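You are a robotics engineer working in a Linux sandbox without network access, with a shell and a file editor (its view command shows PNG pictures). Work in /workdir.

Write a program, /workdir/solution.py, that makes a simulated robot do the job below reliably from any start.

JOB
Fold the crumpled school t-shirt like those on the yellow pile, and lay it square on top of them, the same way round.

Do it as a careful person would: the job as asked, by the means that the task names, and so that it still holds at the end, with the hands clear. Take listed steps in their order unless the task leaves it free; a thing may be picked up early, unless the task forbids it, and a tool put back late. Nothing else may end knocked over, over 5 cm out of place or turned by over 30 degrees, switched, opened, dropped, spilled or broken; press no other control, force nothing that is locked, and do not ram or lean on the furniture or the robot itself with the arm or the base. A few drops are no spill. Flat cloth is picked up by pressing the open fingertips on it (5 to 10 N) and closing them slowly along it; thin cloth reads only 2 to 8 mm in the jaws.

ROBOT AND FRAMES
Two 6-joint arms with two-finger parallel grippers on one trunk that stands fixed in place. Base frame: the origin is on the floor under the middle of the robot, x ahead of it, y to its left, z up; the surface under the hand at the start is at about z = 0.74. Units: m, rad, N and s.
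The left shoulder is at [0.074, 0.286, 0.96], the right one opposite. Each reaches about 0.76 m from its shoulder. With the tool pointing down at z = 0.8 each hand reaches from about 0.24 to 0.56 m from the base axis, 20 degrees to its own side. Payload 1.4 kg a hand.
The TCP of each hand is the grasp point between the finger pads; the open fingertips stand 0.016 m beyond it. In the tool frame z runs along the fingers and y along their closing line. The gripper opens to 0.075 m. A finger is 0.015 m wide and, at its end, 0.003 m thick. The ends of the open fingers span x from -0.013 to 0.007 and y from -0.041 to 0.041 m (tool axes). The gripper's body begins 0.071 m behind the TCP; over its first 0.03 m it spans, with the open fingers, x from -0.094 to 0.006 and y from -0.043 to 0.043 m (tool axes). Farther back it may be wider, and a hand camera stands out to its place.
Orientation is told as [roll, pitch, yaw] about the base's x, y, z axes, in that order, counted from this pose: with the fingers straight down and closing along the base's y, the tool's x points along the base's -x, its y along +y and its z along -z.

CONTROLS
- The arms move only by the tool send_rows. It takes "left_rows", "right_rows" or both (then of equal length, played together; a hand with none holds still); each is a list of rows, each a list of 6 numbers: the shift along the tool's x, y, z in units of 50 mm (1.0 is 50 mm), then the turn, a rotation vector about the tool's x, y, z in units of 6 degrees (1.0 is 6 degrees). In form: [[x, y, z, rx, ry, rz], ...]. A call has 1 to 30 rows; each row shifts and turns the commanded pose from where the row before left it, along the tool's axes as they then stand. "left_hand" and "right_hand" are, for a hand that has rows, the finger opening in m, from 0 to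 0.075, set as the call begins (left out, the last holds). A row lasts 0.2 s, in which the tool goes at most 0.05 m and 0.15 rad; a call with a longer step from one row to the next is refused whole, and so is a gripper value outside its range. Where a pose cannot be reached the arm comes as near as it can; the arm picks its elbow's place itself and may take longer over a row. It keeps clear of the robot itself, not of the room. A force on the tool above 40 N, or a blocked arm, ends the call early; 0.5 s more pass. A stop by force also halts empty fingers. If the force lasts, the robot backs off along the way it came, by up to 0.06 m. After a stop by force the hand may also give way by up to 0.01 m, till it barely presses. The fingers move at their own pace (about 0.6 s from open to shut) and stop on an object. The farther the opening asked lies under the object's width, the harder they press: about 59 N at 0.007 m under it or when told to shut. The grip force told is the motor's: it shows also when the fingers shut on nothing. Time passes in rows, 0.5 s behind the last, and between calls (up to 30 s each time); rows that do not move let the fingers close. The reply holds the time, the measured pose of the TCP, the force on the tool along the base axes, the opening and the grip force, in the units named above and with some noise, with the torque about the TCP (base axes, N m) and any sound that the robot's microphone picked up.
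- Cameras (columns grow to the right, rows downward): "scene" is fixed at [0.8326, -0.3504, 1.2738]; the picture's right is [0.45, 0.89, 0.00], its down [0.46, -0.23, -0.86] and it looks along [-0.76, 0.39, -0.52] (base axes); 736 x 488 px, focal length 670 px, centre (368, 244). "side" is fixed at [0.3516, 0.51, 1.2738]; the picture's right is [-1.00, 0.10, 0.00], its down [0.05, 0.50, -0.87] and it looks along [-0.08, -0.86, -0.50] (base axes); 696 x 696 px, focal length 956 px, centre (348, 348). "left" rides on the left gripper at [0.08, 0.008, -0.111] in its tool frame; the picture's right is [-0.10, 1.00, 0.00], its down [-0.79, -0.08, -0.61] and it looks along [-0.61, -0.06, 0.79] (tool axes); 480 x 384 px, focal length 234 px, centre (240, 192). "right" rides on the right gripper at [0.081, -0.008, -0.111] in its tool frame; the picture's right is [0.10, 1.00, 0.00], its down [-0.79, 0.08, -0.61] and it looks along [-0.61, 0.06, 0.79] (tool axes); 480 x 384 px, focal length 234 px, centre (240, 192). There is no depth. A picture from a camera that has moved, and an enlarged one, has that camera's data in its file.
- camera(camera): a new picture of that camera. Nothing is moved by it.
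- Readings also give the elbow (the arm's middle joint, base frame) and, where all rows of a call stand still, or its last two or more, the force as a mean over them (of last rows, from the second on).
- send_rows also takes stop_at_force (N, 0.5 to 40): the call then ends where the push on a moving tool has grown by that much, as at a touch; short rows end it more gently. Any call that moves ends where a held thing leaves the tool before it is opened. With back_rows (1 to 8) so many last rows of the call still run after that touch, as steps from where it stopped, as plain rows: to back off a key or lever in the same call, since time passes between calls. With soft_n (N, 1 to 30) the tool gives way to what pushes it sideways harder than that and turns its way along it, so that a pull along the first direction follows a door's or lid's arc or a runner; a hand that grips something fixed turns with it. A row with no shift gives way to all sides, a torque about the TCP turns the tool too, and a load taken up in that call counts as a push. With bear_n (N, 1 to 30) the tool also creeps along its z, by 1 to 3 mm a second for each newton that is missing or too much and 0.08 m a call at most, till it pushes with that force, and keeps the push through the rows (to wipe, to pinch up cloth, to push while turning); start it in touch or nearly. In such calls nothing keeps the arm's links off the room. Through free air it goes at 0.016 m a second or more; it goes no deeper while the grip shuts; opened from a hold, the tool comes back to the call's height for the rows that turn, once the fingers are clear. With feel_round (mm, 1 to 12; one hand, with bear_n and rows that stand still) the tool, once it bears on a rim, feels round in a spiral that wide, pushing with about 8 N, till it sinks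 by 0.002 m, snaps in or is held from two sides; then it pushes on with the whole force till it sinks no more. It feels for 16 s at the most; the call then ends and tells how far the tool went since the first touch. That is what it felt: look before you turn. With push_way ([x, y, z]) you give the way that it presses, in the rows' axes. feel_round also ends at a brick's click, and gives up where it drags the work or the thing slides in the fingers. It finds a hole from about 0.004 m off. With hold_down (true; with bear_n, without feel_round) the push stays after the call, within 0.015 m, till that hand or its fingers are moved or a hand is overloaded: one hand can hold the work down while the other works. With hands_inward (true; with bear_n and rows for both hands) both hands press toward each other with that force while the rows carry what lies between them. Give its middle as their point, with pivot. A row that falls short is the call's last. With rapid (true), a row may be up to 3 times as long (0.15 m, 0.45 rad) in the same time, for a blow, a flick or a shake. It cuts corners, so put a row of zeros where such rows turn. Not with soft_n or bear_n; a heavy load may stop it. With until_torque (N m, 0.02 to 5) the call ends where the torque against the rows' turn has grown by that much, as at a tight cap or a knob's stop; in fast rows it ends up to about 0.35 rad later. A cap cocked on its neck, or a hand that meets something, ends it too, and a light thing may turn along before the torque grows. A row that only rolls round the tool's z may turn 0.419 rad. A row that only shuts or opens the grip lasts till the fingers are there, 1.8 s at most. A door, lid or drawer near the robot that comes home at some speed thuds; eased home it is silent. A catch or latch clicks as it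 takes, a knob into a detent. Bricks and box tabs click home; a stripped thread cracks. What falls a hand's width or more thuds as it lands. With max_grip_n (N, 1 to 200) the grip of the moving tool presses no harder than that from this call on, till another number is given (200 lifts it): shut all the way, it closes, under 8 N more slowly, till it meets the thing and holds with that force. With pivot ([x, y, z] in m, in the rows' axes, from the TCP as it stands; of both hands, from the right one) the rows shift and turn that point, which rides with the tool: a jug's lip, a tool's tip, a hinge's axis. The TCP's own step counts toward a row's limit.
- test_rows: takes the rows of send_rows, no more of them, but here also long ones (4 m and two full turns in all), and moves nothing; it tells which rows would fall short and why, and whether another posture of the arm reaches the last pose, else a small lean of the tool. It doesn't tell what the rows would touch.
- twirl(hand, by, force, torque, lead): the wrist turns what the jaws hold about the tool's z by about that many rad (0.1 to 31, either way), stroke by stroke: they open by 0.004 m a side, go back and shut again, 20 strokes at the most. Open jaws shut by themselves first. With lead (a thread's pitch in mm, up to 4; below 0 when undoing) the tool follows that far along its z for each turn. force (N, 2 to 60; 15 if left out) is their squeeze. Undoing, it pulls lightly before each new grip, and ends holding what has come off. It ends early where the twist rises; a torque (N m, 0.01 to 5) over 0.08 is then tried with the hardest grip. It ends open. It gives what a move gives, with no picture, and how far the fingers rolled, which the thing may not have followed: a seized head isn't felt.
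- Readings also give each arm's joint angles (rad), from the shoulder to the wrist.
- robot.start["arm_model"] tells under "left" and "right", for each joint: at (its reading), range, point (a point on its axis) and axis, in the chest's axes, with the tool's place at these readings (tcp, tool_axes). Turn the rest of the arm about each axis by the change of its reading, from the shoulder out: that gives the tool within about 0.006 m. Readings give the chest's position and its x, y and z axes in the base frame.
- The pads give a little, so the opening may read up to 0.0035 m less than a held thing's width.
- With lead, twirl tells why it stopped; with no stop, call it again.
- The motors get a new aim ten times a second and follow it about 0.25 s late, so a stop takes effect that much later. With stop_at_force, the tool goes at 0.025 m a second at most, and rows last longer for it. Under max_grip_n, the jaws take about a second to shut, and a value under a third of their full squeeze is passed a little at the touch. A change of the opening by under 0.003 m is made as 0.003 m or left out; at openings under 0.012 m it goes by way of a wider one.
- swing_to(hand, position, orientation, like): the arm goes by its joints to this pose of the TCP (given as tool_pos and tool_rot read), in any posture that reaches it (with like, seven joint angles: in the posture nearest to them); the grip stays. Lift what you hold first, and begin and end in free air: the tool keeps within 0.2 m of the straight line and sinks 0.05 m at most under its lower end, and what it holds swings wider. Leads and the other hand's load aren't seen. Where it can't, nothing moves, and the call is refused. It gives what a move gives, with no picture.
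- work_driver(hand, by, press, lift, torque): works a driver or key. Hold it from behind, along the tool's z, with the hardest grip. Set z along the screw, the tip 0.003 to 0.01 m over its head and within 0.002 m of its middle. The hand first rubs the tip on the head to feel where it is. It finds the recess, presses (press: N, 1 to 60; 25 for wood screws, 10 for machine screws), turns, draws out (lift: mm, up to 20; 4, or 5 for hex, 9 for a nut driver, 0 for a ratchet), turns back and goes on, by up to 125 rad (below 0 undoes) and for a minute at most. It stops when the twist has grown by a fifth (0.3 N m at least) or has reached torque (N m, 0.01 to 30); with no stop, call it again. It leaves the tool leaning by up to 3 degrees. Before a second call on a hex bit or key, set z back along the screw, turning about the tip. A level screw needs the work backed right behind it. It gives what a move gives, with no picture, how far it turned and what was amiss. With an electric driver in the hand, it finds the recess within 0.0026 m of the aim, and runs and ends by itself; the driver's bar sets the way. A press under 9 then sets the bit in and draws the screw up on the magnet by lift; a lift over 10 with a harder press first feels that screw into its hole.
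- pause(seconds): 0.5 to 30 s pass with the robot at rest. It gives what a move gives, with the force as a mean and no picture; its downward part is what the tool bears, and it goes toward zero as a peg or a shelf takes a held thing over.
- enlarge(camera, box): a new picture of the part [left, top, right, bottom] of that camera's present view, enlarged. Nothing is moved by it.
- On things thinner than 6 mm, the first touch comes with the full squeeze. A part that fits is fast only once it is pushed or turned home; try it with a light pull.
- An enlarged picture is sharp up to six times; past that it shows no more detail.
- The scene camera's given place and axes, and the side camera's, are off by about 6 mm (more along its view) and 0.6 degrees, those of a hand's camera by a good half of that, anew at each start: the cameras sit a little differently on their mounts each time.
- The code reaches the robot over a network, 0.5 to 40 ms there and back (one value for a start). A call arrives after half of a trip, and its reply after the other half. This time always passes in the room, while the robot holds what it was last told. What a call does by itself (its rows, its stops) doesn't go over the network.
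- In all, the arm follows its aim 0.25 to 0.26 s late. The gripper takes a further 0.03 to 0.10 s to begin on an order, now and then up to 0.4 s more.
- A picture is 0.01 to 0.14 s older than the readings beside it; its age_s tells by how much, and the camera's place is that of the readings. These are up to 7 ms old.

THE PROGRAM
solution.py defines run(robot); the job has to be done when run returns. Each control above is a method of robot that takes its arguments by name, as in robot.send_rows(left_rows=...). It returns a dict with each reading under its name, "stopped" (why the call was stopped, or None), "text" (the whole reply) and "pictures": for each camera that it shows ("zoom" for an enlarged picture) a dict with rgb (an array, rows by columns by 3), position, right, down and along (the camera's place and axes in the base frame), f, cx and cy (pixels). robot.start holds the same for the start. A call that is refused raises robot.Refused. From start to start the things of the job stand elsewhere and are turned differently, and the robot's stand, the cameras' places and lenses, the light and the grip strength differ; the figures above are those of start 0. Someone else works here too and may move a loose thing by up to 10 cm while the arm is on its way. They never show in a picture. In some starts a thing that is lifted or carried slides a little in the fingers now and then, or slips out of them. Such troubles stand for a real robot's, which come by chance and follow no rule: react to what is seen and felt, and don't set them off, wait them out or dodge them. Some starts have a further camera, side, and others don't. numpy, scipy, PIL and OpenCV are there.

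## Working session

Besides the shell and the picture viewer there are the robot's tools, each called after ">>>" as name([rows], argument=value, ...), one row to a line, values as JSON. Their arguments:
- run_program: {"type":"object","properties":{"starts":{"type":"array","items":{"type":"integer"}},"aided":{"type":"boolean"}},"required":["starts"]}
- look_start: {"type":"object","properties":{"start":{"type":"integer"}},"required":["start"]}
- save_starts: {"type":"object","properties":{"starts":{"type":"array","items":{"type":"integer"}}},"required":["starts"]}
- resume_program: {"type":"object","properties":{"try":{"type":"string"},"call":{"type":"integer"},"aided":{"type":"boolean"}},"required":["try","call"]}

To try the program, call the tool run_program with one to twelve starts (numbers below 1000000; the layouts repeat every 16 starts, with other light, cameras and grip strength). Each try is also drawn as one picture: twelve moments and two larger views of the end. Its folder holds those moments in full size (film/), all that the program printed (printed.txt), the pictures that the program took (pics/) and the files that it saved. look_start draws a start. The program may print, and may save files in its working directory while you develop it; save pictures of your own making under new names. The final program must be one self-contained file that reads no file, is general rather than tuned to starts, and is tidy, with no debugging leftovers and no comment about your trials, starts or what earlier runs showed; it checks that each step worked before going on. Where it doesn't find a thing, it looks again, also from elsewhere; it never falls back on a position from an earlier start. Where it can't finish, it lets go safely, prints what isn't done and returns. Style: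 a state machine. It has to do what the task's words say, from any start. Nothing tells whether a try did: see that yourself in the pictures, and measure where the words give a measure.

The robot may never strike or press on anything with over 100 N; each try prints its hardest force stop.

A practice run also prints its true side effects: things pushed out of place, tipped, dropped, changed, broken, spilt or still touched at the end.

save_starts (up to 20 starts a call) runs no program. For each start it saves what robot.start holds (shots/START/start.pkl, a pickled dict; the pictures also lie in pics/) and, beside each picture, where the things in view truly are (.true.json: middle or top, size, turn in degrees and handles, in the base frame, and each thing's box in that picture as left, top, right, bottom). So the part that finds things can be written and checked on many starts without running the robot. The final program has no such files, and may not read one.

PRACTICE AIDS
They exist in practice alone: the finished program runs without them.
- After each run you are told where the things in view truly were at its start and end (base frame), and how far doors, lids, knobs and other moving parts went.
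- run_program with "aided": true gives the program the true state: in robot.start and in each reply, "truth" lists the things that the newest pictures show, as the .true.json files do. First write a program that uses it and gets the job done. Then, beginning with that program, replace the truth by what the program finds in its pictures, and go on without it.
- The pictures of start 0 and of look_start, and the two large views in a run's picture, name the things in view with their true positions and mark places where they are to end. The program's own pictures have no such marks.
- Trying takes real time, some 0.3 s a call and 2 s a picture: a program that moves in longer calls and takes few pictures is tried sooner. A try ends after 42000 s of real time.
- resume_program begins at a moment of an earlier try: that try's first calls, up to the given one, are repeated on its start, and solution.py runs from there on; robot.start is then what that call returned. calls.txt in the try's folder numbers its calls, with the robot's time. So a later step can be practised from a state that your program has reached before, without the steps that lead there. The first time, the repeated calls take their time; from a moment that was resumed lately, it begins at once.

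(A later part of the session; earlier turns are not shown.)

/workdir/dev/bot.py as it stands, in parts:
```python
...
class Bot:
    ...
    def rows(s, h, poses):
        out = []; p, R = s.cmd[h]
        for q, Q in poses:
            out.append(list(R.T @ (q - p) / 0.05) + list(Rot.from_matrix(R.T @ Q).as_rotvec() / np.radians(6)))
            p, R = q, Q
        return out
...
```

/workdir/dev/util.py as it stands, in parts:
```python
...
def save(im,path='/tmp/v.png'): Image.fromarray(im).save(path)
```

```bash
cd /workdir && cat dev/src/25_scene.py && cat dev/relook.py && cat dev/tops.py
```

```text
# ---------------------------------------------------------------- the table and the pile

# The gap between the pile and the folded shirt that waits to be drawn onto it.
BERTH_GAP = 0.04


def find_table(views, agreed):
    """Cells of the table's top, and those among them on which nothing but cloth lies."""
    votes = weight = 0
    for view in views:
        quality = view.quality(ROOM)
        votes = votes + quality * view.flat(view.cloth | view.pale & (view.light > 0.6), ROOM)
        weight = weight + quality
    labels, count = ndimage.label(grown(grown(votes > 0.55 * weight + 0.01, -4), 4))
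    hits = np.bincount(ROOM.sample(labels, agreed, 0).astype(int), minlength=count + 2)
    bare = labels == 1 + np.argmax(hits[1:])
    table = ROOM.fill(cv2.convexHull(ROOM.outline(bare).astype(np.float32))[:, 0])
    return table, bare


def find_room(table, bare, cloth):
    """The free part of the table, bare or under the shirt, within reach and clear of other things; and those things."""
    free = bare | grown(cloth, 17) & table
    things = grown(grown(table & ~free & (shelf_distance(ROOM.xy) > 0.06), -10), 10)
    near = np.min([np.linalg.norm(ROOM.xy - shoulder_axis(hand)[:2], axis=-1) for hand in SIDE], 0) < 0.77
    return grown(grown(free, 5), -5) & near & ~grown(things, 22), things


def depth_in(mask, grid):
    """How far each cell lies inside a mask; below zero outside it."""
    return grid.cell * (ndimage.distance_transform_edt(mask) - ndimage.distance_transform_edt(~mask))


class Frame:
    """A place and a direction on the table; its coordinates run along that way and to the left of it."""

    def __init__(self, origin, way):
        self.origin, self.way = np.array(origin, float), unit(way)

    @property
    def axes(self):
        return np.array([self.way, across(self.way)])

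    def place(self, local):
        return self.origin + np.asarray(local) @ self.axes

    def above(self, local):
        """Points in the air from two coordinates and a height over the table."""
        local = np.asarray(local, float)
        return at(self.place(local[..., :2]), TABLE + local[..., 2])

    def routes(self, plan):
        return {hand: self.above(points) for hand, points in plan.items()}

    def local(self, xy):
        return (np.asarray(xy)[..., :2] - self.origin) @ self.axes.T

    def moved(self, shift, angle=0.0):
        """A copy that is shifted along its own axes and turned."""
        other = copy.copy(self)
        other.origin, other.way = self.place(shift), heading(bearing(self.way) + angle)
        return other

    def angle_to(self, other):
        return wrap(bearing(other.way) - bearing(self.way))


def box(along, sideways):
    """The corners of a rectangle between two limits each way."""
    return np.array([(along[i], sideways[j]) for i, j in ((0, 0), (0, 1), (1, 1), (1, 0))], float)


def beaded(corners, step=0.01):
    """Evenly spaced points along a chain of corners."""
    corners = np.asarray(corners, float)
    lengths = np.r_[0, np.cumsum(np.linalg.norm(np.diff(corners, axis=0), axis=1))]
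    return resampled(np.arange(0, lengths[-1], step), lengths, corners)


def spread_over(grid, mask, count=90):
    """About so many table points, evenly spread over a mask."""
    step = max(1, int(np.sqrt(mask.sum() / count)))
    return at(grid.xy[::step, ::step][mask[::step, ::step]], TABLE)


def points_in(polygon, margin=0.03):
    return spread_over(ROOM, grown(ROOM.fill(polygon), margin / ROOM.cell))


def find_sites(room, footprint, effort, angles):
    """For each angle, the (cost, frame) in which a footprint lies on the free table at the least effort; best first.

    The effort is told by a function; it is given one that turns the hands' local points into places in many frames.
    """
    origins = ROOM.xy[::5, ::5][(room[::5, ::5] > 0) & (ROOM.xy[::5, ::5, 0] < 0.75)]
    footprint, sites = beaded(np.r_[footprint, footprint[:1]], 0.05), []
    footprint = np.r_[footprint, (footprint[::3] + footprint.mean(0)) / 2]
    for angle in angles:
        frame = Frame((0, 0), heading(angle))
        margins = ROOM.sample(room, origins[:, None] + frame.place(footprint), 0)
        costs = (8 * np.maximum(0.008 - margins, 0) + 0.03 * np.maximum(0.04 - margins, 0)).sum(1)
        costs += effort(lambda plan: {hand: at(origins, 0.0)[:, None] + route
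                                      for hand, route in frame.routes(plan).items()})
        sites.append((costs.min(), Frame(origins[costs.argmin()], frame.way)))
    return sorted(sites, key=rating)


def rating(option):
    return option[0]


def uncrossed(plan):
    """The angles of a frame in which the left hand ends its route to the left of the right one."""
    return np.radians(np.arange(10, 171, 10)) - bearing(plan['left'][-1] - plan['right'][-1])


def abreast(profile, span):
    """Routes for both hands side by side, from a list of (way travelled, height); the left hand is at half the span."""
    return {hand: np.insert(np.array(profile, float), 1, side * span / 2, 1) for hand, side in SIDE.items()}


def find_badge(views, near, within=0.08):
    """Where the lines of sight to the badge meet near a point, or None if no view shows it whole."""
    grid, weight = around(near, within + 0.03), 0.04
    normal, pull, count = weight * np.outer(UP, UP), weight * near[2] * UP, 0
    for view in views:
        labels = ndimage.label(grown(grown(view.flat(view.badge, grid, near[2]) > 0.5, -3), 3))[0]
        spots = [labels == label for label in np.unique(labels)[1:]]
        spots = [(np.linalg.norm(grid.xy[spot].mean(0) - near[:2]), spot)
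                 for spot in spots if spot.sum() * grid.cell ** 2 > 0.0005]
        miss, spot = min(spots, key=rating, default=(np.inf, None))
        if miss < within and view.quality(grid, near[2])[grown(spot, 2)].min() > 0.15:
            way = unit(at(grid.xy[spot].mean(0), near[2]) - view.lens.position)
            sideways = np.eye(3) - np.outer(way, way)
            normal, pull, count = normal + sideways, pull + sideways @ view.lens.position, count + 1
    return np.linalg.solve(normal, pull) if count else None


class Packet(Frame):
    """Folded cloth seen from above: the rectangle round its middle, with the way along its length to the collar."""

    def __init__(self, grid, mask, badge, top):
        cells, outline = grid.xy[mask], grid.outline(mask)
        chords = (np.roll(outline, 30, 0) - outline) @ (1, 1j)
        ways = heading(np.angle((chords ** 4 / (np.abs(chords) ** 3 + 1e-12)).sum()) / 4 + np.array([0, np.pi / 2]))
        low, high = np.percentile(cells @ ways.T, [2, 98], axis=0)
        middle, sizes = (low + high) / 2 @ ways, (high - low) / 0.96
        # The badge lies off the middle along the length, which tells the axes of a nearly square packet apart.
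        along = np.argmax(sizes + np.abs(ways @ (badge[:2] - middle)))
        super().__init__(middle, ways[along])
        self.length, self.width, self.top = sizes[along], sizes[1 - along], top
        self.way *= 1 if (self.local(badge)[0] < 0) == (self.length < 0.32) else -1
        self.badge = self.local(badge)
        self.fullness = len(cells) * grid.cell ** 2 / (self.length * self.width)
        self.overhang = (np.abs(self.local(outline)) - (self.length / 2, self.width / 2)).max()

    def corners(self, margin=0.0):
        return self.place(box(*np.outer([self.length / 2 + margin, self.width / 2 + margin], [-1, 1])))

    def block(self, bottom=TABLE, margin=0.0):
        return np.r_[at(self.corners(margin), bottom), at(self.corners(margin), self.top + margin)]


def find_stack(views, near):
    """The stack with a badge on top near a point, measured without its sides; None if there is no such thing."""
    badge = find_badge(views, near, 0.14)
    if badge is None:
        return None
    grid = around(badge, 0.26)
    chart = Map(views, grid, badge[2] - 0.004)
    chart.cloth &= Map(views, grid, TABLE + 0.008).cloth
    for blob in chart.blobs():
        if grid.sample(blob, badge[None])[0] > 0.5:
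            return Packet(grid, blob, badge, badge[2])
    return None


def cloth_patches(views, table):
    chart = Map(views, ROOM, TABLE + 0.02)
    chart.cloth &= table
    return chart.blobs(0.015)


def find_pile(views, table):
    """The fullest rectangle with a badge on top among the patches of cloth."""
    stacks = [find_stack(views, at(ROOM.xy[blob].mean(0), TABLE + 0.04)) for blob in cloth_patches(views, table)]
    stacks = [stack for stack in stacks if stack and stack.fullness > 0.9]
    return max(stacks, key=lambda stack: stack.fullness, default=None)


def locate_on_pile(views, pile, packet, badge):
    """The pile and the packet on it, placed to fit the cloth and the badge in the views; and the share they miss."""
    packet = copy.copy(packet)
    packet.origin, packet.way, packet.top = badge[:2], pile.way, pile.top + 0.01
    zones = [view.clear & view.cover([pile.block(TABLE, 0.12)]) for view in views]
    area = sum((view.clear & view.cover([pile.block()])).sum() for view in views)

    def both(change):
        return pile.moved(change[:2], 7 * change[2]), packet.moved(change[3:5], 7 * change[5]).moved(-packet.badge)

    def missed(below, above):
        return sum(((view.cover([below.block(), above.block(pile.top)]) != view.cloth) & zone).sum()
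                   for view, zone in zip(views, zones)) / area

    def misfit(change):
        return missed(*both(change)) + 3 * np.abs(change[:3]).sum() + change[3:] ** 2 @ (500, 500, 5)

    change = np.zeros(6)
    for step in np.repeat([0.02, 0.01, 0.005, 0.0025], 4):
        change = min(change + step * np.r_[np.zeros((1, 6)), np.eye(6), -np.eye(6)], key=misfit)
    return *both(change), missed(*both(change))


def beyond(shift, angle):
    """A shift and a turn, each made longer by the slack that soft cloth takes up before it follows."""
    return shift + unit(shift) * min(np.linalg.norm(shift), 0.008), angle + np.clip(angle, -0.08, 0.08)


def find_berth(pile, packet):
    """Where the packet is to wait, its fold to the pile: beyond the collar, or off a corner if that is too far."""
    base = shoulder_axis(nearer_hand(pile.origin))[:2]
    fold, side = pile.moved((pile.length / 2 + BERTH_GAP, 0)), np.sign(pile.local(base)[1])
    if np.linalg.norm(fold.origin - base) > 0.68:
        fold = pile.moved((pile.length / 2 + 0.011, side * (pile.width / 2 + 0.04)), side * np.pi / 4)
    return fold.moved((packet.length / 2, 0))


def way_round(pile, packet, berth):
    """Frames that take the packet round the pile to its berth."""
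    shares, start, end = np.linspace(0, 1, 13), pile.local(packet.origin), pile.local(berth.origin)
    shift, angle = beyond(end - start, packet.angle_to(berth))
    line, askew = start + shares[:, None] * shift, angle * np.minimum(1.4 * shares, 1) - packet.angle_to(berth)
    keep_out = np.array([(pile.length + packet.length) / 2 + BERTH_GAP, pile.width + 0.07])
    keep_out = keep_out * (np.abs(end) / keep_out).max() + np.outer(np.minimum(0.07 * np.abs(askew), 0.035), (1, 0))
    line[1:] /= np.minimum((np.abs(line) / keep_out).max(1), 1)[1:, None]
    return [pile.moved(*step) for step in zip(line, pile.angle_to(berth) + askew)]
"""relook.py RUNDIR call [call...]: redo the perception of the picture groups that begin at these calls"""
import sys,glob,json,os,numpy as np
from PIL import Image
run=sys.argv[1]; want=[int(a) for a in sys.argv[2:]]; src=os.environ.get('SRC','/workdir/solution.py')
ns={'__name__':'sol'}; exec(open(src).read(),ns); globals().update({k:v for k,v in ns.items() if k!='run'})
np.set_printoptions(precision=3,suppress=True,linewidth=200)
def pic(f):
    d=json.load(open(f[:-4]+'.json')); d['rgb']=np.asarray(Image.open(f).convert('RGB')); return d
def readpose(hand,d):
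    side=SIDE[hand]; A=np.array([[-0.1*side,0.995,0],[-0.785,-0.079*side,-0.615],[-0.612,-0.061*side,0.789]])
    C=np.array([d[k] for k in('right','down','along')]); R=Rotation.from_matrix(C.T@A).as_matrix()
    return np.array(d['position'])-R@np.array([0.08,0.008*side,-0.111]),R
calls=[l.split() for l in open(run+'/calls.txt')]; cams=[int(c[0]) for c in calls if c[-1]=='camera']
fs=[f for f in sorted(glob.glob(run+'/pics/*.png'),key=lambda f:int(os.path.basename(f).split('_')[0])) if not os.path.basename(f).startswith('000')]
rounds=[]
for f,n in zip(fs,cams):
    if rounds and n-rounds[-1][-1][1]==1: rounds[-1].append((f,n))
    else: rounds.append([(f,n)])
class R0: start={h+k:v for h in SIDE for k,v in (('_tool_pos',[.3,.3*SIDE[h],1]),('_tool_rot',[0,0,0]),('_width',.075),('_force',[0,0,0]))}
job=Job(R0()); arms=job.hands.arms
def take(r):
    P={('left' if f.endswith('left.png') else 'right'):pic(f) for f,n in r}
    for h in SIDE: arms[h].read=readpose(h,P[h]) if h in P else forward(h,PARKED[h])[:2]
    vs=[View(h,P[h],arms) for h in P]
    for v in vs:
        if arms[v.lens.hand].white is not None: v.classify(arms[v.lens.hand].white)
    return vs
views=sum((take(r) for r in rounds[:7]),[])
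for h,arm in arms.items():
    own=[v for v in views if v.lens.hand==h]; arm.white=table_white(own)
    for v in own: v.classify(arm.white)
bundle=Bundle(arms,views); job.table,bare=find_table(views,bundle.agreed); job.pile=find_pile(views,job.table)
for i in range(7,25,3):
    more=sum((take(r) for r in rounds[i:i+3]),[]); bundle.add(more); p=find_pile(more,job.table)
    if p: job.pile=p; break
print('pile',job.pile.origin,round(job.pile.length,3),round(job.pile.width,3)); rows=[]
for w in want:
    i=[k for k,r in enumerate(rounds) if r[0][1]==w][0]
    for r in rounds[max(i-5,7):i]: bundle.add(take(r))
    vs=take(rounds[i])
    while i+1<len(rounds) and rounds[i+1][0][1]-rounds[i][-1][1]<=3: i+=1; vs+=take(rounds[i])
    bundle.add(vs); c=job.shirt_in(vs,ROOM); c=job.shirt_in(vs,around(c.centre,.42)); b=c.badge(.012)
    print(w,len(vs),'area',round(c.area,4),'badge',b,'half',[round(match(c,HALF_FOLDED*(1,s))[0],3) for s in(1,-1)],'flat',round(match(c,FLAT)[0],3),'body',round(match(c,BODY)[0],3))
    ch=c.chart; im=np.clip(ch.colour*215,0,255).astype('u1'); im[c.mask&~grown(c.mask,-1)]=(255,0,0)
    if b is not None:
        p=Packet(c.grid,c.mask,b,TABLE+.02); print('   packet',np.array([p.length,p.width,p.fullness,p.overhang]),p.badge)
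        im=np.ascontiguousarray(im); cv2.polylines(im,[np.round(c.grid.index(p.corners())[:,::-1]).astype('i4')],True,(0,0,255),1)
    T=[Image.fromarray(im[::-1,::-1]).crop((50,50,370,370)).resize((384,384))]
    for v in vs[:4]:
        a=v.rgb.copy(); a[v.cloth&~grown(v.cloth,-1)]=(255,0,0); a[v.clear&~grown(v.clear,-1)]=(0,0,255); T.append(Image.fromarray(a).resize((384,307)))
    rows.append(T)
out=Image.new('RGB',(1920,384*len(rows)))
for j,T in enumerate(rows):
    for i,t in enumerate(T): out.paste(t,(384*i,384*j))
out.save('/tmp/v.png')
"""tops.py RUN START [first last] : hand pictures of an unaided try, grouped and projected on the table"""
import sys,glob,os,json
import numpy as np, cv2
from PIL import Image, ImageDraw
run,s=sys.argv[1:3]; lo,hi=(int(sys.argv[3]),int(sys.argv[4])) if len(sys.argv)>3 else (1,9999)
d=f'/workdir/runs/{run}_start{s}'
calls=[l.split() for l in open(d+'/calls.txt')]
cams=[(int(c[0]),float(c[1])) for c in calls if c[-1]=='camera']
fs=[f for f in sorted(glob.glob(d+'/pics/*.png'),key=lambda f:int(os.path.basename(f).split('_')[0])) if not os.path.basename(f).startswith('000')]
assert len(fs)==len(cams),(len(fs),len(cams))
groups=[]
for f,(n,t) in zip(fs,cams):
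    if groups and n-groups[-1][-1][1]<=3: groups[-1].append((f,n,t))
    else: groups.append([(f,n,t)])
Y0,Y1=(float(sys.argv[5]),float(sys.argv[6])) if len(sys.argv)>5 else (-0.6,0.5)
c=0.004; X,Y=np.meshgrid(np.arange(0.95,0.1,-c),np.arange(Y1,Y0,-c),indexing='ij'); P=np.stack([X,Y,0*X+0.745],-1); tiles=[]
for g in groups:
    if not lo<=g[0][1]<=hi: continue
    best=np.zeros(X.shape); out=np.zeros(X.shape+(3,),'u1')
    for f,n,t in g:
        j=json.load(open(f[:-4]+'.json')); im=np.asarray(Image.open(f).convert('RGB')); D=P-j['position']; z=D@j['along']
        u,v=j['cx']+j['f']*(D@j['right'])/np.maximum(z,1e-3),j['cy']+j['f']*(D@j['down'])/np.maximum(z,1e-3)
        w=cv2.remap(im,u.astype('f4'),v.astype('f4'),cv2.INTER_LINEAR)
        q=(z>0.05)*(u>0)*(u<479)*(v>0)*(v<383)*(-D[...,2]/np.linalg.norm(D,axis=-1))*np.where(w.max(-1)<75,0.1,1)
        out[q>best]=w[q>best]; best=np.maximum(best,q)
    t=Image.fromarray(out); ImageDraw.Draw(t).text((3,3),f'{g[0][1]}-{g[-1][1]} {g[0][2]:.0f}s',fill=(255,0,0)); tiles.append(t)
w,h=tiles[0].size; C=1930//w; out=Image.new('RGB',(w*C,h*((len(tiles)+C-1)//C)))
for i,im in enumerate(tiles): out.paste(im,(w*(i%C),h*(i//C)))
out.save('/tmp/v.png'); print(len(tiles),out.size)
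```

```bash
cd /workdir && for s in 111 112 113 114 115 117 118 119 120 121 122 140; do echo "== $s"; cat runs/043_start$s/printed.txt | head; tail -1 runs/043_start$s/calls.txt | cut -c1-100; done; ls runs/043_start112 runs/043_start112/film; tail -60 runs/043_start112/calls.txt | cut -c1-140
```

```text
== 111
the shirt lies folded on the pile
165 279.3 s send_rows
== 112
the shirt lies folded on the pile
248 382.4 s send_rows
== 113
the shirt lies folded on the pile
226 391.5 s send_rows
== 114
the shirt lies folded on the pile
251 436.8 s send_rows
== 115
the folds are not neat
the shirt lies folded on the pile
347 605.6 s send_rows
== 117
the folds are not neat
the shirt does not lie neatly on the pile
the shirt lies folded on the pile
559 945.7 s send_rows
== 118
the shirt lies folded on the pile
233 407.8 s send_rows
== 119
the shirt lies folded on the pile
176 297.4 s send_rows
== 120
the shirt lies folded on the pile
246 396.6 s send_rows
== 121
the shirt lies folded on the pile
230 405.6 s send_rows
== 122
setback: the shirt is out of reach
the folds are not neat
setback: a move fell short
the shirt lies folded on the pile
532 967.6 s send_rows
== 140
the shirt lies folded on the pile
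245 383.3 s send_rows
runs/043_start112:
calls.txt
film
film.png
pics
printed.txt
solution.py

runs/043_start112/film:
00_0s.png
01_22s.png
02_51s.png
03_73s.png
04_94s.png
05_118s.png
06_140s.png
07_187s.png
08_223s.png
09_264s.png
10_328s.png
11_382s.png
189 307.7 s send_rows
190 307.7 s camera
191 310.9 s send_rows
192 312.1 s send_rows
193 313.0 s send_rows
194 313.9 s send_rows
195 314.6 s send_rows
196 315.8 s send_rows
197 319.2 s send_rows
198 319.3 s camera
199 321.4 s send_rows
200 321.4 s camera
201 323.1 s send_rows
202 323.1 s camera
203 326.4 s send_rows
204 327.5 s send_rows
205 328.4 s send_rows
206 329.1 s send_rows
207 329.9 s send_rows
208 331.0 s send_rows
209 334.5 s send_rows
210 334.5 s camera
211 336.6 s send_rows
212 336.6 s camera
213 338.2 s send_rows
214 338.3 s camera
215 341.6 s send_rows
216 342.7 s send_rows
217 343.6 s send_rows
218 344.3 s send_rows
219 345.1 s send_rows
220 346.2 s send_rows
221 349.7 s send_rows
222 349.7 s camera
223 351.8 s send_rows
224 351.8 s camera
225 353.5 s send_rows
226 353.5 s camera
227 355.9 s send_rows
228 357.1 s send_rows
229 358.0 s send_rows
230 359.3 s send_rows
231 360.5 s send_rows
232 361.9 s send_rows
233 363.0 s send_rows
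234 363.9 s send_rows
235 365.5 s send_rows
236 366.6 s send_rows
237 367.9 s send_rows
238 369.0 s send_rows
239 369.9 s send_rows
240 371.4 s send_rows
241 372.6 s send_rows
242 375.8 s send_rows
243 375.9 s camera
244 377.9 s send_rows
245 378.0 s camera
246 379.7 s send_rows
247 379.7 s camera
248 382.4 s send_rows
```

```bash
cd /workdir && cat > dev/onpile.py <<'EOF'
"""onpile.py RUN START... : the last groups of hand pictures, projected at the pile's top (raw camera poses)"""
import sys,glob,os,json
import numpy as np, cv2
from PIL import Image, ImageDraw
run=sys.argv[1]; N=int(sys.argv[2]); rows=[]
PILES={0:(.355,-.465),1:(.355,-.715),2:(.305,-.415),15:(.305,-.415),3:(.305,-.715),5:(.405,-.665),6:(.405,-.515),7:(.405,-.415),11:(.405,-.415),8:(.405,-.315),9:(.305,-.115),10:(.405,-.715),12:(.686,-.254)}
for s in sys.argv[3:]:
    d=f'/workdir/runs/{run}_start{s}'
    calls=[l.split() for l in open(d+'/calls.txt')]
    cams=[(int(c[0]),float(c[1])) for c in calls if c[-1]=='camera']
    fs=[f for f in sorted(glob.glob(d+'/pics/*.png'),key=lambda f:int(os.path.basename(f).split('_')[0])) if not os.path.basename(f).startswith('000')]
    groups=[]
    for f,(n,t) in zip(fs,cams):
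        if groups and n-groups[-1][-1][1]<=3: groups[-1].append((f,n,t))
        else: groups.append([(f,n,t)])
    for g in groups[-N:]:
        T=[]
        for f,n,t in g[:4]:
            im=Image.open(f).convert('RGB'); ImageDraw.Draw(im).text((3,3),f'{s} call {n} {t:.0f}s',fill=(255,0,0)); T.append(im)
        rows.append(T)
W=max(map(len,rows)); out=Image.new('RGB',(480*W,384*len(rows)))
for j,T in enumerate(rows):
    for i,t in enumerate(T): out.paste(t,(480*i,384*j))
out.save('/tmp/v.png'); print(out.size)
EOF
python dev/onpile.py 043 5 112
```

```text
(1440, 1920)
```

View /tmp/v.png

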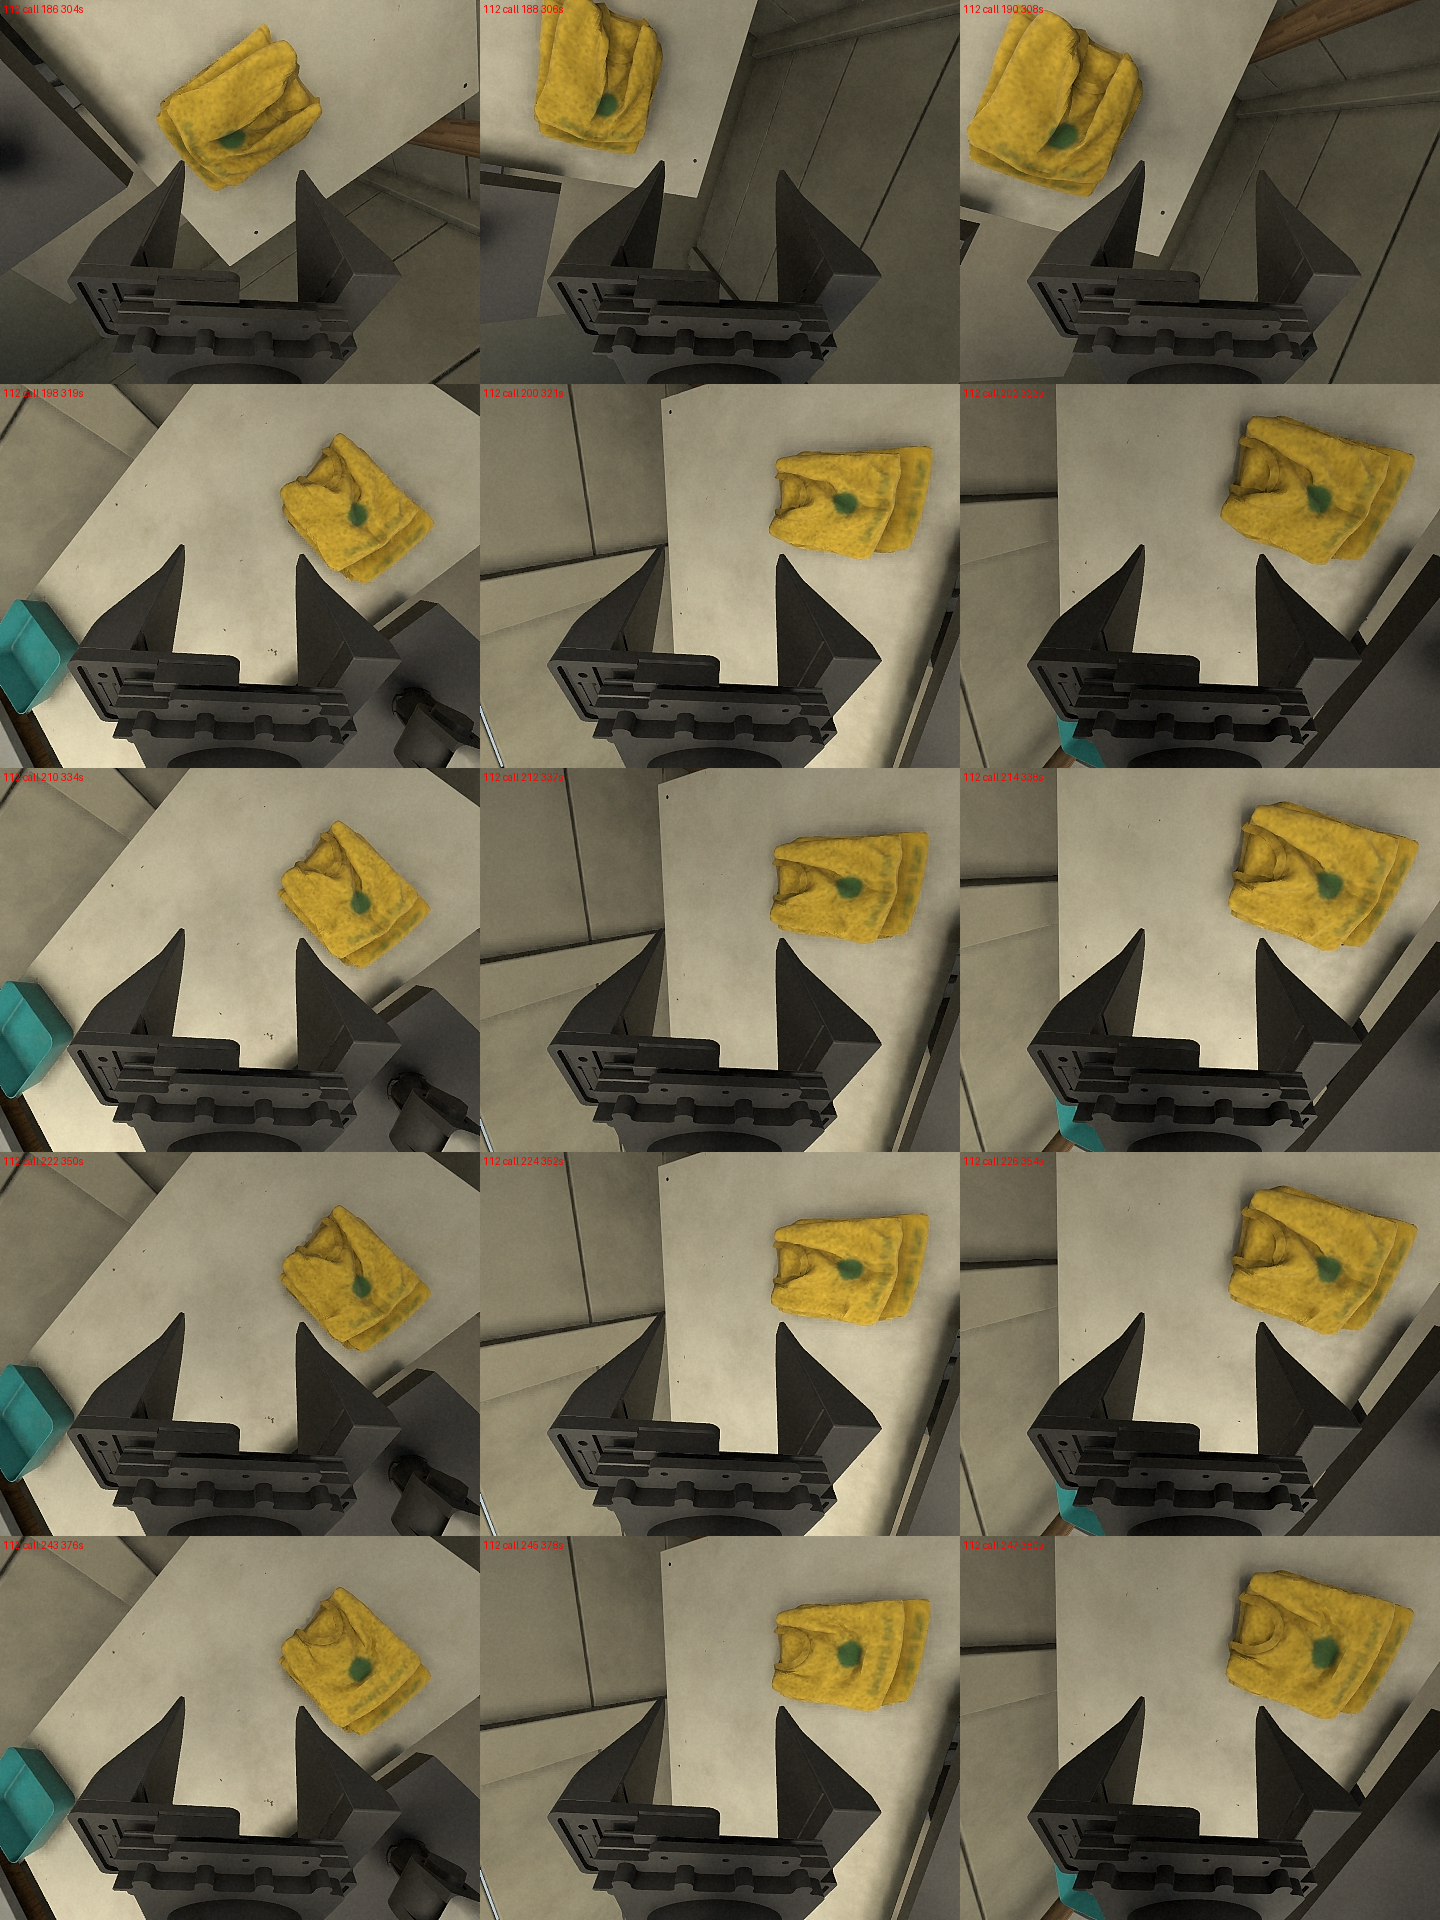

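```bash
cd /workdir && cat dev/src/30_move.py
```

```text
# ---------------------------------------------------------------- moving

# The radius of gyration of the folded shirt.
GYRATION = 0.08
# Openings of shut fingers: below the first they have lost the cloth, and above the second they have it safely.
EMPTY, FIRM = 0.0011, 0.0016
PARKED = {hand: np.array([0.25 * side, 0.0, 1.75, 1.35, 0.0, 0.0]) for hand, side in SIDE.items()}


class Setback(Exception):
    """A step did not work out; the job lets go and takes stock anew."""


class Hands:
    """Moves both arms along true fingertip poses and takes their pictures."""

    def __init__(self, robot):
        self.robot = robot
        self.arms = {hand: Arm(hand, robot.start) for hand in SIDE}
        self.lookouts, self.bundle, self.time = {}, None, 0.0

    def __getitem__(self, hand):
        return self.arms[hand]

    @property
    def span(self):
        return np.linalg.norm(self.arms['left'].tip - self.arms['right'].tip)

    def send(self, aims, grip=None, touching=False, **options):
        """Play commanded poses, one a row, and check the hold; returns how many ran, up to one that fell short."""
        length = len(next(iter(aims.values()))[0])
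        for first in range(0, length, 30):
            call = dict(options)
            for hand, (places, axes) in aims.items():
                arm = self.arms[hand]
                p = np.r_[[arm.aim[0]], places[first:first + 30]]
                R = np.r_[[arm.aim[1]], axes[first:first + 30]]
                shifts = np.einsum('nji,nj->ni', R[:-1], np.diff(p, axis=0)) / 0.05
                turns = Rotation.from_matrix(np.swapaxes(R[:-1], 1, 2) @ R[1:]).as_rotvec() / np.radians(6)
                call[hand + '_rows'] = np.hstack([shifts, turns]).tolist()
                if grip and hand in grip:
                    call[hand + '_hand'] = float(grip[hand])
                    arm.holding &= grip[hand] == 0
            try:
                reply = self.robot.send_rows(**call)
            except self.robot.Refused as refusal:
                raise Setback('a move was refused: %s' % refusal)
            self.time = reply['time']
            for hand, (places, axes) in aims.items():
                self.arms[hand].aim = places[:first + 30][-1], axes[:first + 30][-1]
            for arm in self.arms.values():
                arm.note(reply)
            short = re.search(r'row (\d+)', ' '.join(note for name, note in reply.items() if 'out of reach' in name))
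            self.trace_call(call, reply)  # DEV
            if short or reply['stopped'] or first + 30 >= length:
                for hand in aims:
                    self._follow(self.arms[hand], bool(short or reply['stopped']), touching)
            for arm in self.arms.values():
                if arm.holding and arm.width < EMPTY:
                    arm.holding = False
                    raise Setback('the shirt slipped from the fingers')
            if reply['stopped']:
                raise Setback('a move was stopped: %s' % reply['stopped'])
            if short:
                return first + int(short[1])
        return length

    @staticmethod
    def _follow(arm, cut_short, touching):
        """Keep the commanded pose in step with the robot's, which a stop or a push shifts."""
        if touching and not cut_short:
            arm.unsure = True
            return
        share = 1.0 if cut_short or arm.unsure else 0.4
        lag = Rotation.from_matrix(arm.read[1] @ arm.aim[1].T).as_rotvec()
        arm.aim = arm.aim[0] + share * (arm.read[0] - arm.aim[0]), turn(share * lag) @ arm.aim[1]
        arm.unsure = cut_short

    def play(self, aims, step=0.048, swing=0.145, hold=0, skips=4, **options):
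        """Follow commanded poses, slower near full stretch; a few that fall short are skipped."""
        paths, costs = {}, []
        for hand, (places, axes) in aims.items():
            aim = self.arms[hand].aim
            paths[hand] = places, turns = np.r_[[aim[0]], places], Rotation.from_matrix(np.r_[[aim[1]], axes])
            bends = np.maximum(inverse(hand, places, turns.as_matrix())[0][:, 2] - FORE_BEND, 0.2)
            costs += [np.linalg.norm(np.diff(places, axis=0), axis=1) / step,
                      (turns[:-1].inv() * turns[1:]).magnitude() / swing, np.abs(np.diff(1 / bends)) / 0.3]
        clock = np.r_[0, np.cumsum(np.max(costs, 0) + 1e-6)]
        ticks = np.r_[np.linspace(0, clock[-1], int(np.ceil(clock[-1])) + 1)[1:], [clock[-1]] * hold]
        rows = {hand: (resampled(ticks, clock, places), Slerp(clock, turns)(ticks).as_matrix())
                for hand, (places, turns) in paths.items()}
        done = self.send(rows, **options)
        arrived = all(self.arms[hand].is_near(places[-1], axes[-1]) for hand, (places, axes) in rows.items())
        if done < len(ticks) - hold and not arrived:
            if not skips:
                raise Setback('a move fell short')
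            onwards = min(done + 1, len(ticks) - 1)
            self.play({hand: (places[onwards:], axes[onwards:]) for hand, (places, axes) in rows.items()},
                      step, swing, hold, skips - 1, **options)

    def glide(self, paths, **options):
        """Follow true fingertip poses."""
        self.play({hand: self.arms[hand].command(np.reshape(tips, (-1, 3)), np.reshape(axes, (-1, 3, 3)))
                   for hand, (tips, axes) in paths.items()}, **options)

    def stay(self, hands, rows=1, **options):
        aims = {hand: tuple(np.repeat(half[None], rows, 0) for half in self.arms[hand].aim) for hand in hands}
        self.send(aims, **options)

    def course(self, hand, points, turns, tilts, firm, other):
        """Fingertip poses through points, turned and tilted about as given; exactly so if firm is None."""
        pose = self.arms[hand].pose
        points = np.r_[[pose[0]], np.reshape(points, (-1, 3))]
        shares = np.linspace(0, 1, len(points))[1:]
        yaw, tilt = yaw_and_lean(pose[1])
        turns = np.r_[0, turns * shares if np.isscalar(turns) else turns]
        tilts = np.r_[[tilt], np.broadcast_to(tilts, (len(shares), 2))]
        marks = np.linspace(0, len(shares), 3 * len(shares) + 1)[1:]
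        path = resampled(marks, np.arange(len(points)), np.c_[points, turns, tilts])
        tips, yaws, tilts = path[:, :3], yaw + path[:, 3], path[:, 4:]
        if firm is None:
            return tips, posed(yaws, tilts)
        return tips, self.arms[hand].axes_along(pose[1], tips, yaws, tilts, firm, other)

    def carry(self, routes, turns=0.0, tilts=(0.0, 0.0), firm=0.3, leans=None, **options):
        """Take the fingertips through points; the tools turn, and tilt from their leans, as the reach allows."""
        paths, order = {}, list(routes)
        for hand in order + order[:-1]:
            other = self.arms[OTHER[hand]]
            body = None if other.hand in routes else other.balls
            if other.hand in paths:
                body = balls(other.hand, other.solve(*paths[other.hand])[0])
            wanted = tilts + leans[hand] if leans else tilts
            paths[hand] = self.course(hand, routes[hand], turns, wanted, firm, body)
        self.glide(paths, **options)

    def hang(self, goals, shares=(0.05, 0.35, 0.75, 1), rises=(0.25, 0.6, 0.9, 1)):
        """Lift the shirt with both hands to two places, never drawing them farther apart than at either end."""
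        tips = {hand: arm.tip for hand, arm in self.arms.items()}
        middle, line = (tips['left'] + tips['right']) / 2, (tips['left'] - tips['right'])[:2]
        new_middle, new_line = (goals['left'] + goals['right']) / 2, (goals['left'] - goals['right'])[:2]
        swing = wrap(bearing(new_line) - np.pi / 2) - wrap(bearing(line) - np.pi / 2)
        shares, rises = np.array(shares), np.array(rises)
        halves = (np.linalg.norm(line) * (1 - shares) + np.linalg.norm(new_line) * shares) / 2
        centres = middle[:2] + shares[:, None] * (new_middle - middle)[:2]
        offsets = halves[:, None] * heading(bearing(line) + shares * swing)
        self.carry({hand: at(centres + side * offsets, tips[hand][2] + rises * (goals[hand][2] - tips[hand][2]))
                    for hand, side in SIDE.items()}, swing * shares, firm=0.05)

    def lay_crease(self, routes, out, tilt=0.6, leans=None):
        """Bring a held crease down along routes, tilt it outwards, and leave it with a stroke that flattens it."""
        tilts = -out * np.minimum(np.linspace(0, tilt + 0.2, len(routes['left'])), tilt)[:, None]
        self.carry(routes, tilts=tilts, firm=6, leans=leans, step=0.04)
        self.stay(routes, grip={hand: 0.025 for hand in routes}, touching=True)
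        stroke = at(np.outer([0.02, 0.025], out), [0.012, 0.09])
        self.carry({hand: route[-1] + stroke for hand, route in routes.items()},
                   tilts=tilts[-1], firm=2, leans=leans, step=0.04)

    def stretch(self, longest):
        """Draw the hands apart step by step till the cloth holds them back; returns the length between them."""
        left, right = self.arms['left'], self.arms['right']
        line = unit(left.tip - right.tip)
        lag = 0.0
        while lag < 0.014 and self.span < longest:
            wider = {hand: self.arms[hand].pose[0] + 0.018 * side * line for hand, side in SIDE.items()}
            self.carry(wider, touching=True)
            lag = (left.aim[0] - left.read[0] - right.aim[0] + right.read[0]) @ line
        left.unsure = right.unsure = False
        return self.span - 0.3 * lag

    def travel(self, goals, **options):
        """Go by the joints to joint angles, on the shortest of several ways that keeps the arms clear."""
        now = {hand: arm.joints for hand, arm in self.arms.items()}
        last = {**now, **goals}
        free = [hand for hand in SIDE if not self.arms[hand].holding]
        parked = {**now, **{hand: PARKED[hand] for hand in free}}

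        def aside(posture, swing, lift):
            return {hand: q + np.array([swing * SIDE[hand], -lift, 0, lift / 2, 0, 0]) * (hand in free)
                    for hand, q in posture.items()}

        def legs(one, two):
            return [[two]] + [[{**one, hand: two[hand]}, two] for hand in SIDE]

        plans = legs(now, last) + [out + back for out in legs(now, parked) for back in legs(parked, last)]
        for detour in ((0.15, 0), (0.4, 0), (0, 0.25), (0.3, 0.25)):
            leave, come = aside(now, *detour), aside(last, *detour)
            plans += [[leave, last], [come, last], [leave, come, last]]
        aims = min((self._passage([now] + plan) for plan in plans), key=rating)[1]
        self.play({hand: aim for hand, aim in aims.items() if hand in goals or np.ptp(aim[0], axis=0).max() > 0.01},
                  step=0.07, swing=0.26, rapid=True, **options)

    def _passage(self, postures):
        """The cost of going through postures of both arms without sinking low, and the commanded poses on the way."""
        shares, aims, ways, faults = np.linspace(0, 1, 17)[:, None], {}, {}, 0
        for hand, arm in self.arms.items():
            q = np.concatenate([one[hand] + shares * (two[hand] - one[hand])
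                                for one, two in zip(postures, postures[1:])])
            places, axes = forward(hand, q)[:2]
            places[:, 2] = np.maximum(places[:, 2], min(places[0, 2], places[-1, 2], TABLE + 0.18))
            aims[hand], (ways[hand], inside) = (places[1:], axes[1:]), inverse(hand, places, axes)
            faults += shortfall(np.minimum(own_gap(hand, ways[hand], arm.relief), inside / 10), 0.002)
        gaps = gap_between(*(balls(hand, ways[hand]) for hand in SIDE))
        length = np.abs(np.diff(np.hstack(list(ways.values())), axis=0)).max(1).sum()
        return length + 1500 * (faults + shortfall(gaps, CLEARANCE)) + 100 * shortfall(gaps, 0.025), aims

    def stand_aside(self, hands):
        """Park empty hands high up before their own shoulders."""
        self.rise(hands)
        self.travel({hand: PARKED[hand] for hand in hands})

    def rise(self, hands, height=TABLE + 0.11, **options):
        """Lift hands straight out of the cloth."""
        low = [hand for hand in hands if self.arms[hand].pose[0][2] < height - 0.01]
        if low:
            self.carry({hand: at(self.arms[hand].pose[0], height) for hand in low}, **options)

    def let_go(self, hands, opening=0.03):
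        if hands:
            self.stay(hands, grip={hand: opening for hand in hands}, touching=True)
            self.rise(hands)

    def view(self, hand):
        view = View(hand, self.robot.camera(camera=hand)['pictures'][hand], self.arms)
        if self.arms[hand].white is not None:
            view.classify(self.arms[hand].white)
        return view

    def _lookouts(self, hand):
        """Many high postures of an arm, with the place and axes of its camera."""
        if hand not in self.lookouts:
            q = np.random.default_rng(0).uniform([-1.1, -0.5, 0.6, 0.9, -0.6, -1.95], [1.1, 0.9, 1.9, 1.46, 0.6, 1.95],
                                                 (9000, 6))
            p, R = forward(hand, q)[:2]
            good = (p[:, 2] > TABLE + 0.2) & (R[:, 2, 2] < -0.7) & (np.abs(p[:, 1]) < 0.66)
            good &= own_gap(hand, q, self.arms[hand].relief) > 0.02
            side = SIDE[hand]
            axes = np.array([[-0.1 * side, 0.995, 0], [-0.785, -0.079 * side, -0.615], [-0.612, -0.061 * side, 0.789]])
            self.lookouts[hand] = q[good], p[good] + R[good] @ HAND_CAMERA, axes @ np.swapaxes(R[good], 1, 2)
        return self.lookouts[hand]

    def _best_lookout(self, hand, points, known, other, taken, focus):
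        """The posture whose picture adds the most to what is known of these points, and shows all those in focus."""
        def gain(shown):
            return np.maximum(shown - known, 0).mean(1) + 0.3 * shown[:, focus].min(1, initial=1)

        q, places, axes = self._lookouts(hand)
        rays = points - places[:, None]
        local = rays @ np.swapaxes(axes, 1, 2)
        slopes = local[..., :2] / np.maximum(local[..., 2:], 1e-3) * [SIDE[hand], 1]
        cells = np.clip(slopes * 50 + 60, 0, 119).astype(int)
        clear = np.zeros((120, 120), np.uint8)
        clear[23:98, 13:108] = 1
        cv2.fillPoly(clear, [(GRIPPER_OUTLINE * 50 + 60).astype(np.int32)], 0)
        quality = grown(clear, -3)[cells[..., 1], cells[..., 0]] * (0.4 - 0.6 * unit(rays)[..., 2] ** 3)
        effort = np.abs(q - self.arms[hand].joints).max(1)
        for view in taken:
            effort += 10 * (np.linalg.norm(places - view.lens.position, axis=1) < 0.1)
        order = np.argsort(0.03 * effort - gain(quality))[:150]
        ways, room = unit(rays[order]), other - places[order, None]
        hidden = (np.linalg.norm(np.cross(ways[:, :, None], room[:, None]), axis=-1) < BALLS[:, 4] + 0.025).any(-1)
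        quality = quality[order] * ~hidden
        score = gain(quality) - 0.03 * effort[order]
        score += 10 * np.minimum(gap_between(balls(hand, q[order]), other) - 0.04, 0)
        return q[order[np.argmax(score)]], quality[np.argmax(score)]

    def look(self, points, hands=tuple(SIDE), rounds=3, least=1):
        """Views from empty hands that together show these points; if several are asked for, all show the middle."""
        self.rise(hands)
        known, views = np.zeros(len(points)), []
        focus = np.linalg.norm(points - points.mean(0), axis=1) < 0.08 * (least > 1)
        for _ in range(rounds):
            goals, expected = {}, known
            for hand in sorted(hands, key=lambda name: -SIDE[name] * points[:, 1].mean()):
                other = OTHER[hand]
                if other in goals:
                    body = balls(other, goals[other])
                elif other in hands:
                    body = balls(other, PARKED[other])
                else:
                    body = self.arms[other].balls
                goals[hand], quality = self._best_lookout(hand, points, 0.8 * expected, body, views, focus)
                expected = np.maximum(expected, quality)
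            self.travel(goals, grip={hand: OPEN for hand in hands}, hold=3)
            for view in map(self.view, hands):
                views.append(view)
                shown = ndimage.map_coordinates(view.clear, view.lens.project(points)[:, ::-1].T, order=0)
                known = np.maximum(known, shown * (0.4 - 0.6 * unit(points - view.lens.position)[:, 2] ** 3))
            if (known > 0.45).mean() >= 0.97 and len(views) >= least:
                break
        self.bundle.add(views)
        return views

    def pinch_poses(self, hand, spot, closing, slant, goal, turning, onwards, z):
        """Tool axes that reach a spot with level fingertips, best first; their joints (read, then true) and costs.

        The tool is to turn by so much on its way to a goal, or else to go onwards by a list of (shift, tilt).
        """
        yaws = np.radians(np.arange(0, 360, 15)) + bearing(closing)
        yaws, leans = (a.ravel() for a in np.meshgrid(yaws, np.radians(np.arange(-45, 46, 5))))
        R = posed(yaws, heading(yaws) * leans[:, None])
        cost = 1.5 * leans ** 2 + (wrap(yaws + np.pi / 2 - bearing(closing), np.pi) / slant) ** 2
        useful = (cost < 20) & (inverse(hand, at(spot, z + 0.05), R)[1] > -0.3)
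        R, cost = R[useful], cost[useful]
        shifts, tilts = map(np.array, zip((0 * UP, (0, 0)), (0.07 * UP, (0, 0)), *onwards))
        tips, axes = at(spot, z) + shifts, turn(at(-across(tilts), 0.0)) @ R[:, None]
        q, slack = self.arms[hand].solve(tips, axes)
        base = shoulder_axis(hand)[:2]
        roll = q[:, 0, 5] - turning + (0 if goal is None else bearing(goal[:2] - base) - bearing(spot - base))
        cost += (0.05 * (q[:, 0, 5] ** 2 + roll ** 2) + 5 * np.maximum(np.abs(roll) - 1.9, 0)
                 + 2 * np.maximum(BENT - q[:, 0, 2], 0) - 4 * np.clip(slack, -0.5, 0).sum(1))
        order = np.argsort(cost)
        order = order[slack[order, :2].min(1) > 0][:40]
        true = inverse(hand, tips - axes[order] @ FINGERTIP, axes[order])[0]
        return R[order], np.concatenate([q[order], true], 1), cost[order]

    def choose(self, grips, slant=0.6, goals=None, turning=0.0, onwards=(), z=TABLE):
        """The best (spot, tool axes) for one or both hands at their (spot, way inwards), and the cost."""
        poses = [self.pinch_poses(hand, spot, across(inward), slant, goals and goals[hand], turning, onwards, z)
                 for hand, (spot, inward) in grips.items()]
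        axes, joints, costs = zip(*poses)
        total = costs[0]
        if len(grips) > 1:
            one, two = grips
            gaps = gap_between(balls(one, joints[0][:, None]), balls(two, joints[1][None]))
            total = costs[0][:, None] + costs[1] + 120 * np.maximum(0.032 - gaps.min(-1), 0)
            total[gaps[..., :2].min(-1) < CLEARANCE] = np.inf
        if not np.isfinite(total).any():
            return None, np.inf
        picks = np.unravel_index(total.argmin(), total.shape)
        return {hand: (grips[hand][0], own[pick]) for hand, own, pick in zip(grips, axes, picks)}, total.min()

    def press(self, grasps, opening, force, z=TABLE, top=0.025):
        """Bring open fingertips over each (spot, axes), and press them on the cloth."""
        self.rise(list(grasps), z + 0.07)
        above = {hand: self.arms[hand].solve(at(spot, z + 0.07), R)[0] for hand, (spot, R) in grasps.items()}
        idle = [hand for hand in SIDE if hand not in grasps and not self.arms[hand].holding]
        if idle:
            above[idle[0]] = PARKED[idle[0]]
        self.travel(above, grip={hand: opening for hand in grasps})
        self.bear(grasps, force, z, top)

    def bear(self, grasps, force, z, top):
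        """Come down from the top of the cloth to a height, and bear on it till the push shows."""
        self.glide({hand: ([at(spot, z + top), at(spot, z + 0.004)], [R, R]) for hand, (spot, R) in grasps.items()},
                   step=0.025, touching=True)
        for _ in range(3):
            self.stay(grasps, 2, bear_n=force, touching=True)
            if min(self.arms[hand].push for hand in grasps) > 0.6 * force:
                break
        for hand in grasps:
            arm = self.arms[hand]
            arm.aim = at(arm.aim[0], arm.read[0][2] - 0.001 * force), arm.aim[1]

    def pinch(self, grasps, centre, opening=0.04, top=0.025, z=TABLE, least=FIRM):
        """Press open fingertips on the cloth and close them; a hand that gets too little tries again, farther in."""
        if grasps is None:
            raise Setback('the shirt is out of reach')
        self.press(grasps, opening, 6, z, top)
        for last in (False, True):
            self.stay(grasps, grip={hand: 0.0 for hand in grasps}, max_grip_n=50, touching=True)
            for hand in grasps:
                self.arms[hand].holding = self.arms[hand].width > (EMPTY if last else least)
            grasps = {hand: (spot + 0.007 * unit(centre - spot), R)
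                      for hand, (spot, R) in grasps.items() if not self.arms[hand].holding}
            if not grasps:
                return
            if last:
                raise Setback('the fingers shut on nothing')
            self.glide({hand: (at(spot, z + top), R) for hand, (spot, R) in grasps.items()}, hold=2,
                       grip={hand: opening for hand in grasps})
            self.bear(grasps, 9, z, top)

    def level_axes(self, hand, tips, turns, left):
        """Tool axes that keep both fingertips level through as many points as they can, turning so; and their cost.

        It costs what is given in left to stop at a point.
        """
        yaws = np.radians(np.arange(0, 360, 10))[:, None, None] + turns[:, None]
        leans = np.radians(np.arange(-44, 45, 4))
        R = posed(yaws + 0 * leans, heading(yaws) * leans[:, None])
        q, slack = self.arms[hand].solve(tips[:, None], R)
        slack[:, 0] = np.minimum(slack[:, 0], self.arms[hand].solve(tips[0] + 0.06 * UP, R[:, 0])[1])
        costs = 0.5 * leans ** 2 + q[..., 4:] ** 2 @ (0.5, 0.03) + 2 * np.maximum(0.1 - slack, 0)
        costs += 1.5 * np.maximum(BENT + 0.1 - q[..., 2], 0)
        costs[(slack <= 0) | (q[..., 2] < BENT - 0.08)] = np.inf
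        totals = np.maximum.accumulate(costs.min(2), 1) + left
        yaw, last = np.unravel_index(totals.argmin(), totals.shape)
        return R[yaw, np.arange(len(tips)), costs[yaw].argmin(1)][:last + 1], totals.min()

    def shove(self, frames, z, force, ahead=0.0):
        """Slide the packet through frames under one open hand, so far ahead of its middle; returns the last reached."""
        turns, options = np.unwrap([frames[0].angle_to(frame) for frame in frames]), []
        left = np.linalg.norm([frames[-1].origin - frame.origin for frame in frames], axis=1)
        left += 0.1 * np.abs(turns[-1] - turns)
        shift = frames[0].local(frames[-1].origin)
        limits = (-0.075, -0.042), (0.05, 0.042)
        lever = np.clip(-GYRATION ** 2 * turns[-1] * across(shift) / (shift @ shift + 1e-5), *limits)
        lever += ahead * shift / (np.linalg.norm(shift) + 0.005)
        for hand, offset in itertools.product(SIDE, (0, 0.02, 0.04, 0.06, 0.1, 0.2)):
            hold = np.clip(lever + offset * unit(frames[-1].local(shoulder_axis(hand))), *limits)
            tips = at([frame.place(hold) for frame in frames], z)
            stops = 10 * left + (left > 0) + 2 * (left > 0.8 * left[0]) + offset * (3 + 60 * (left[0] - left))
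            axes, cost = self.level_axes(hand, tips, turns, stops)
            options.append((cost, hand, tips[:len(axes)], axes))
        hand, tips, axes = min(options, key=rating)[1:]
        self.trace('shove', hand, len(tips), len(frames), np.r_[yaw_and_lean(axes[0])], np.r_[yaw_and_lean(axes[-1])], 'hold', frames[0].local(tips[0]), tips[-1], round(turns[-1], 2), shift)  # DEV
        if len(tips) < 2:
            raise Setback('the folded shirt is out of reach')
        self.press({hand: (tips[0, :2], axes[0])}, OPEN, force, z, 0.035)
        sunk = self.arms[hand].pose[0][2] - z

        def slide(tips, axes, **pace):
            # A leaning tool that is drawn backwards must bear straight down, or its push holds it back.
            backwards = unit(tips[-1] - self.arms[hand].tip) @ at(axes[-1][:, 2], 0.0) < -0.2
            way = {'push_way': (-UP @ self.arms[hand].aim[1]).tolist()} if backwards else {}
            self.glide({hand: (tips + sunk * UP, axes)}, bear_n=force, touching=True, **way, **pace)

        slide(tips[1:], axes[1:], step=0.03, swing=0.12)
        slide(tips[-1:] + np.clip(at(tips[-1] - self.arms[hand].tip, 0.0), -0.015, 0.015), axes[-1:])
        self.rise([hand], z + 0.11, firm=2)
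        return frames[len(tips) - 1]


def shortfall(gaps, wanted):
    """By how much the gaps on a way fall below what is wanted, and below those at its ends."""
    return max(min(wanted, gaps[0], gaps[-1]) - gaps.min(), 0)


def yaw_and_lean(R):
    """The yaw and lean from which posed gives these tool axes."""
    lean = unit(R[:2, 2]) * np.arctan2(np.linalg.norm(R[:2, 2]), -R[2, 2])
    return bearing(-(turn(at(across(lean), 0.0)) @ R)[:, 0]), lean
```

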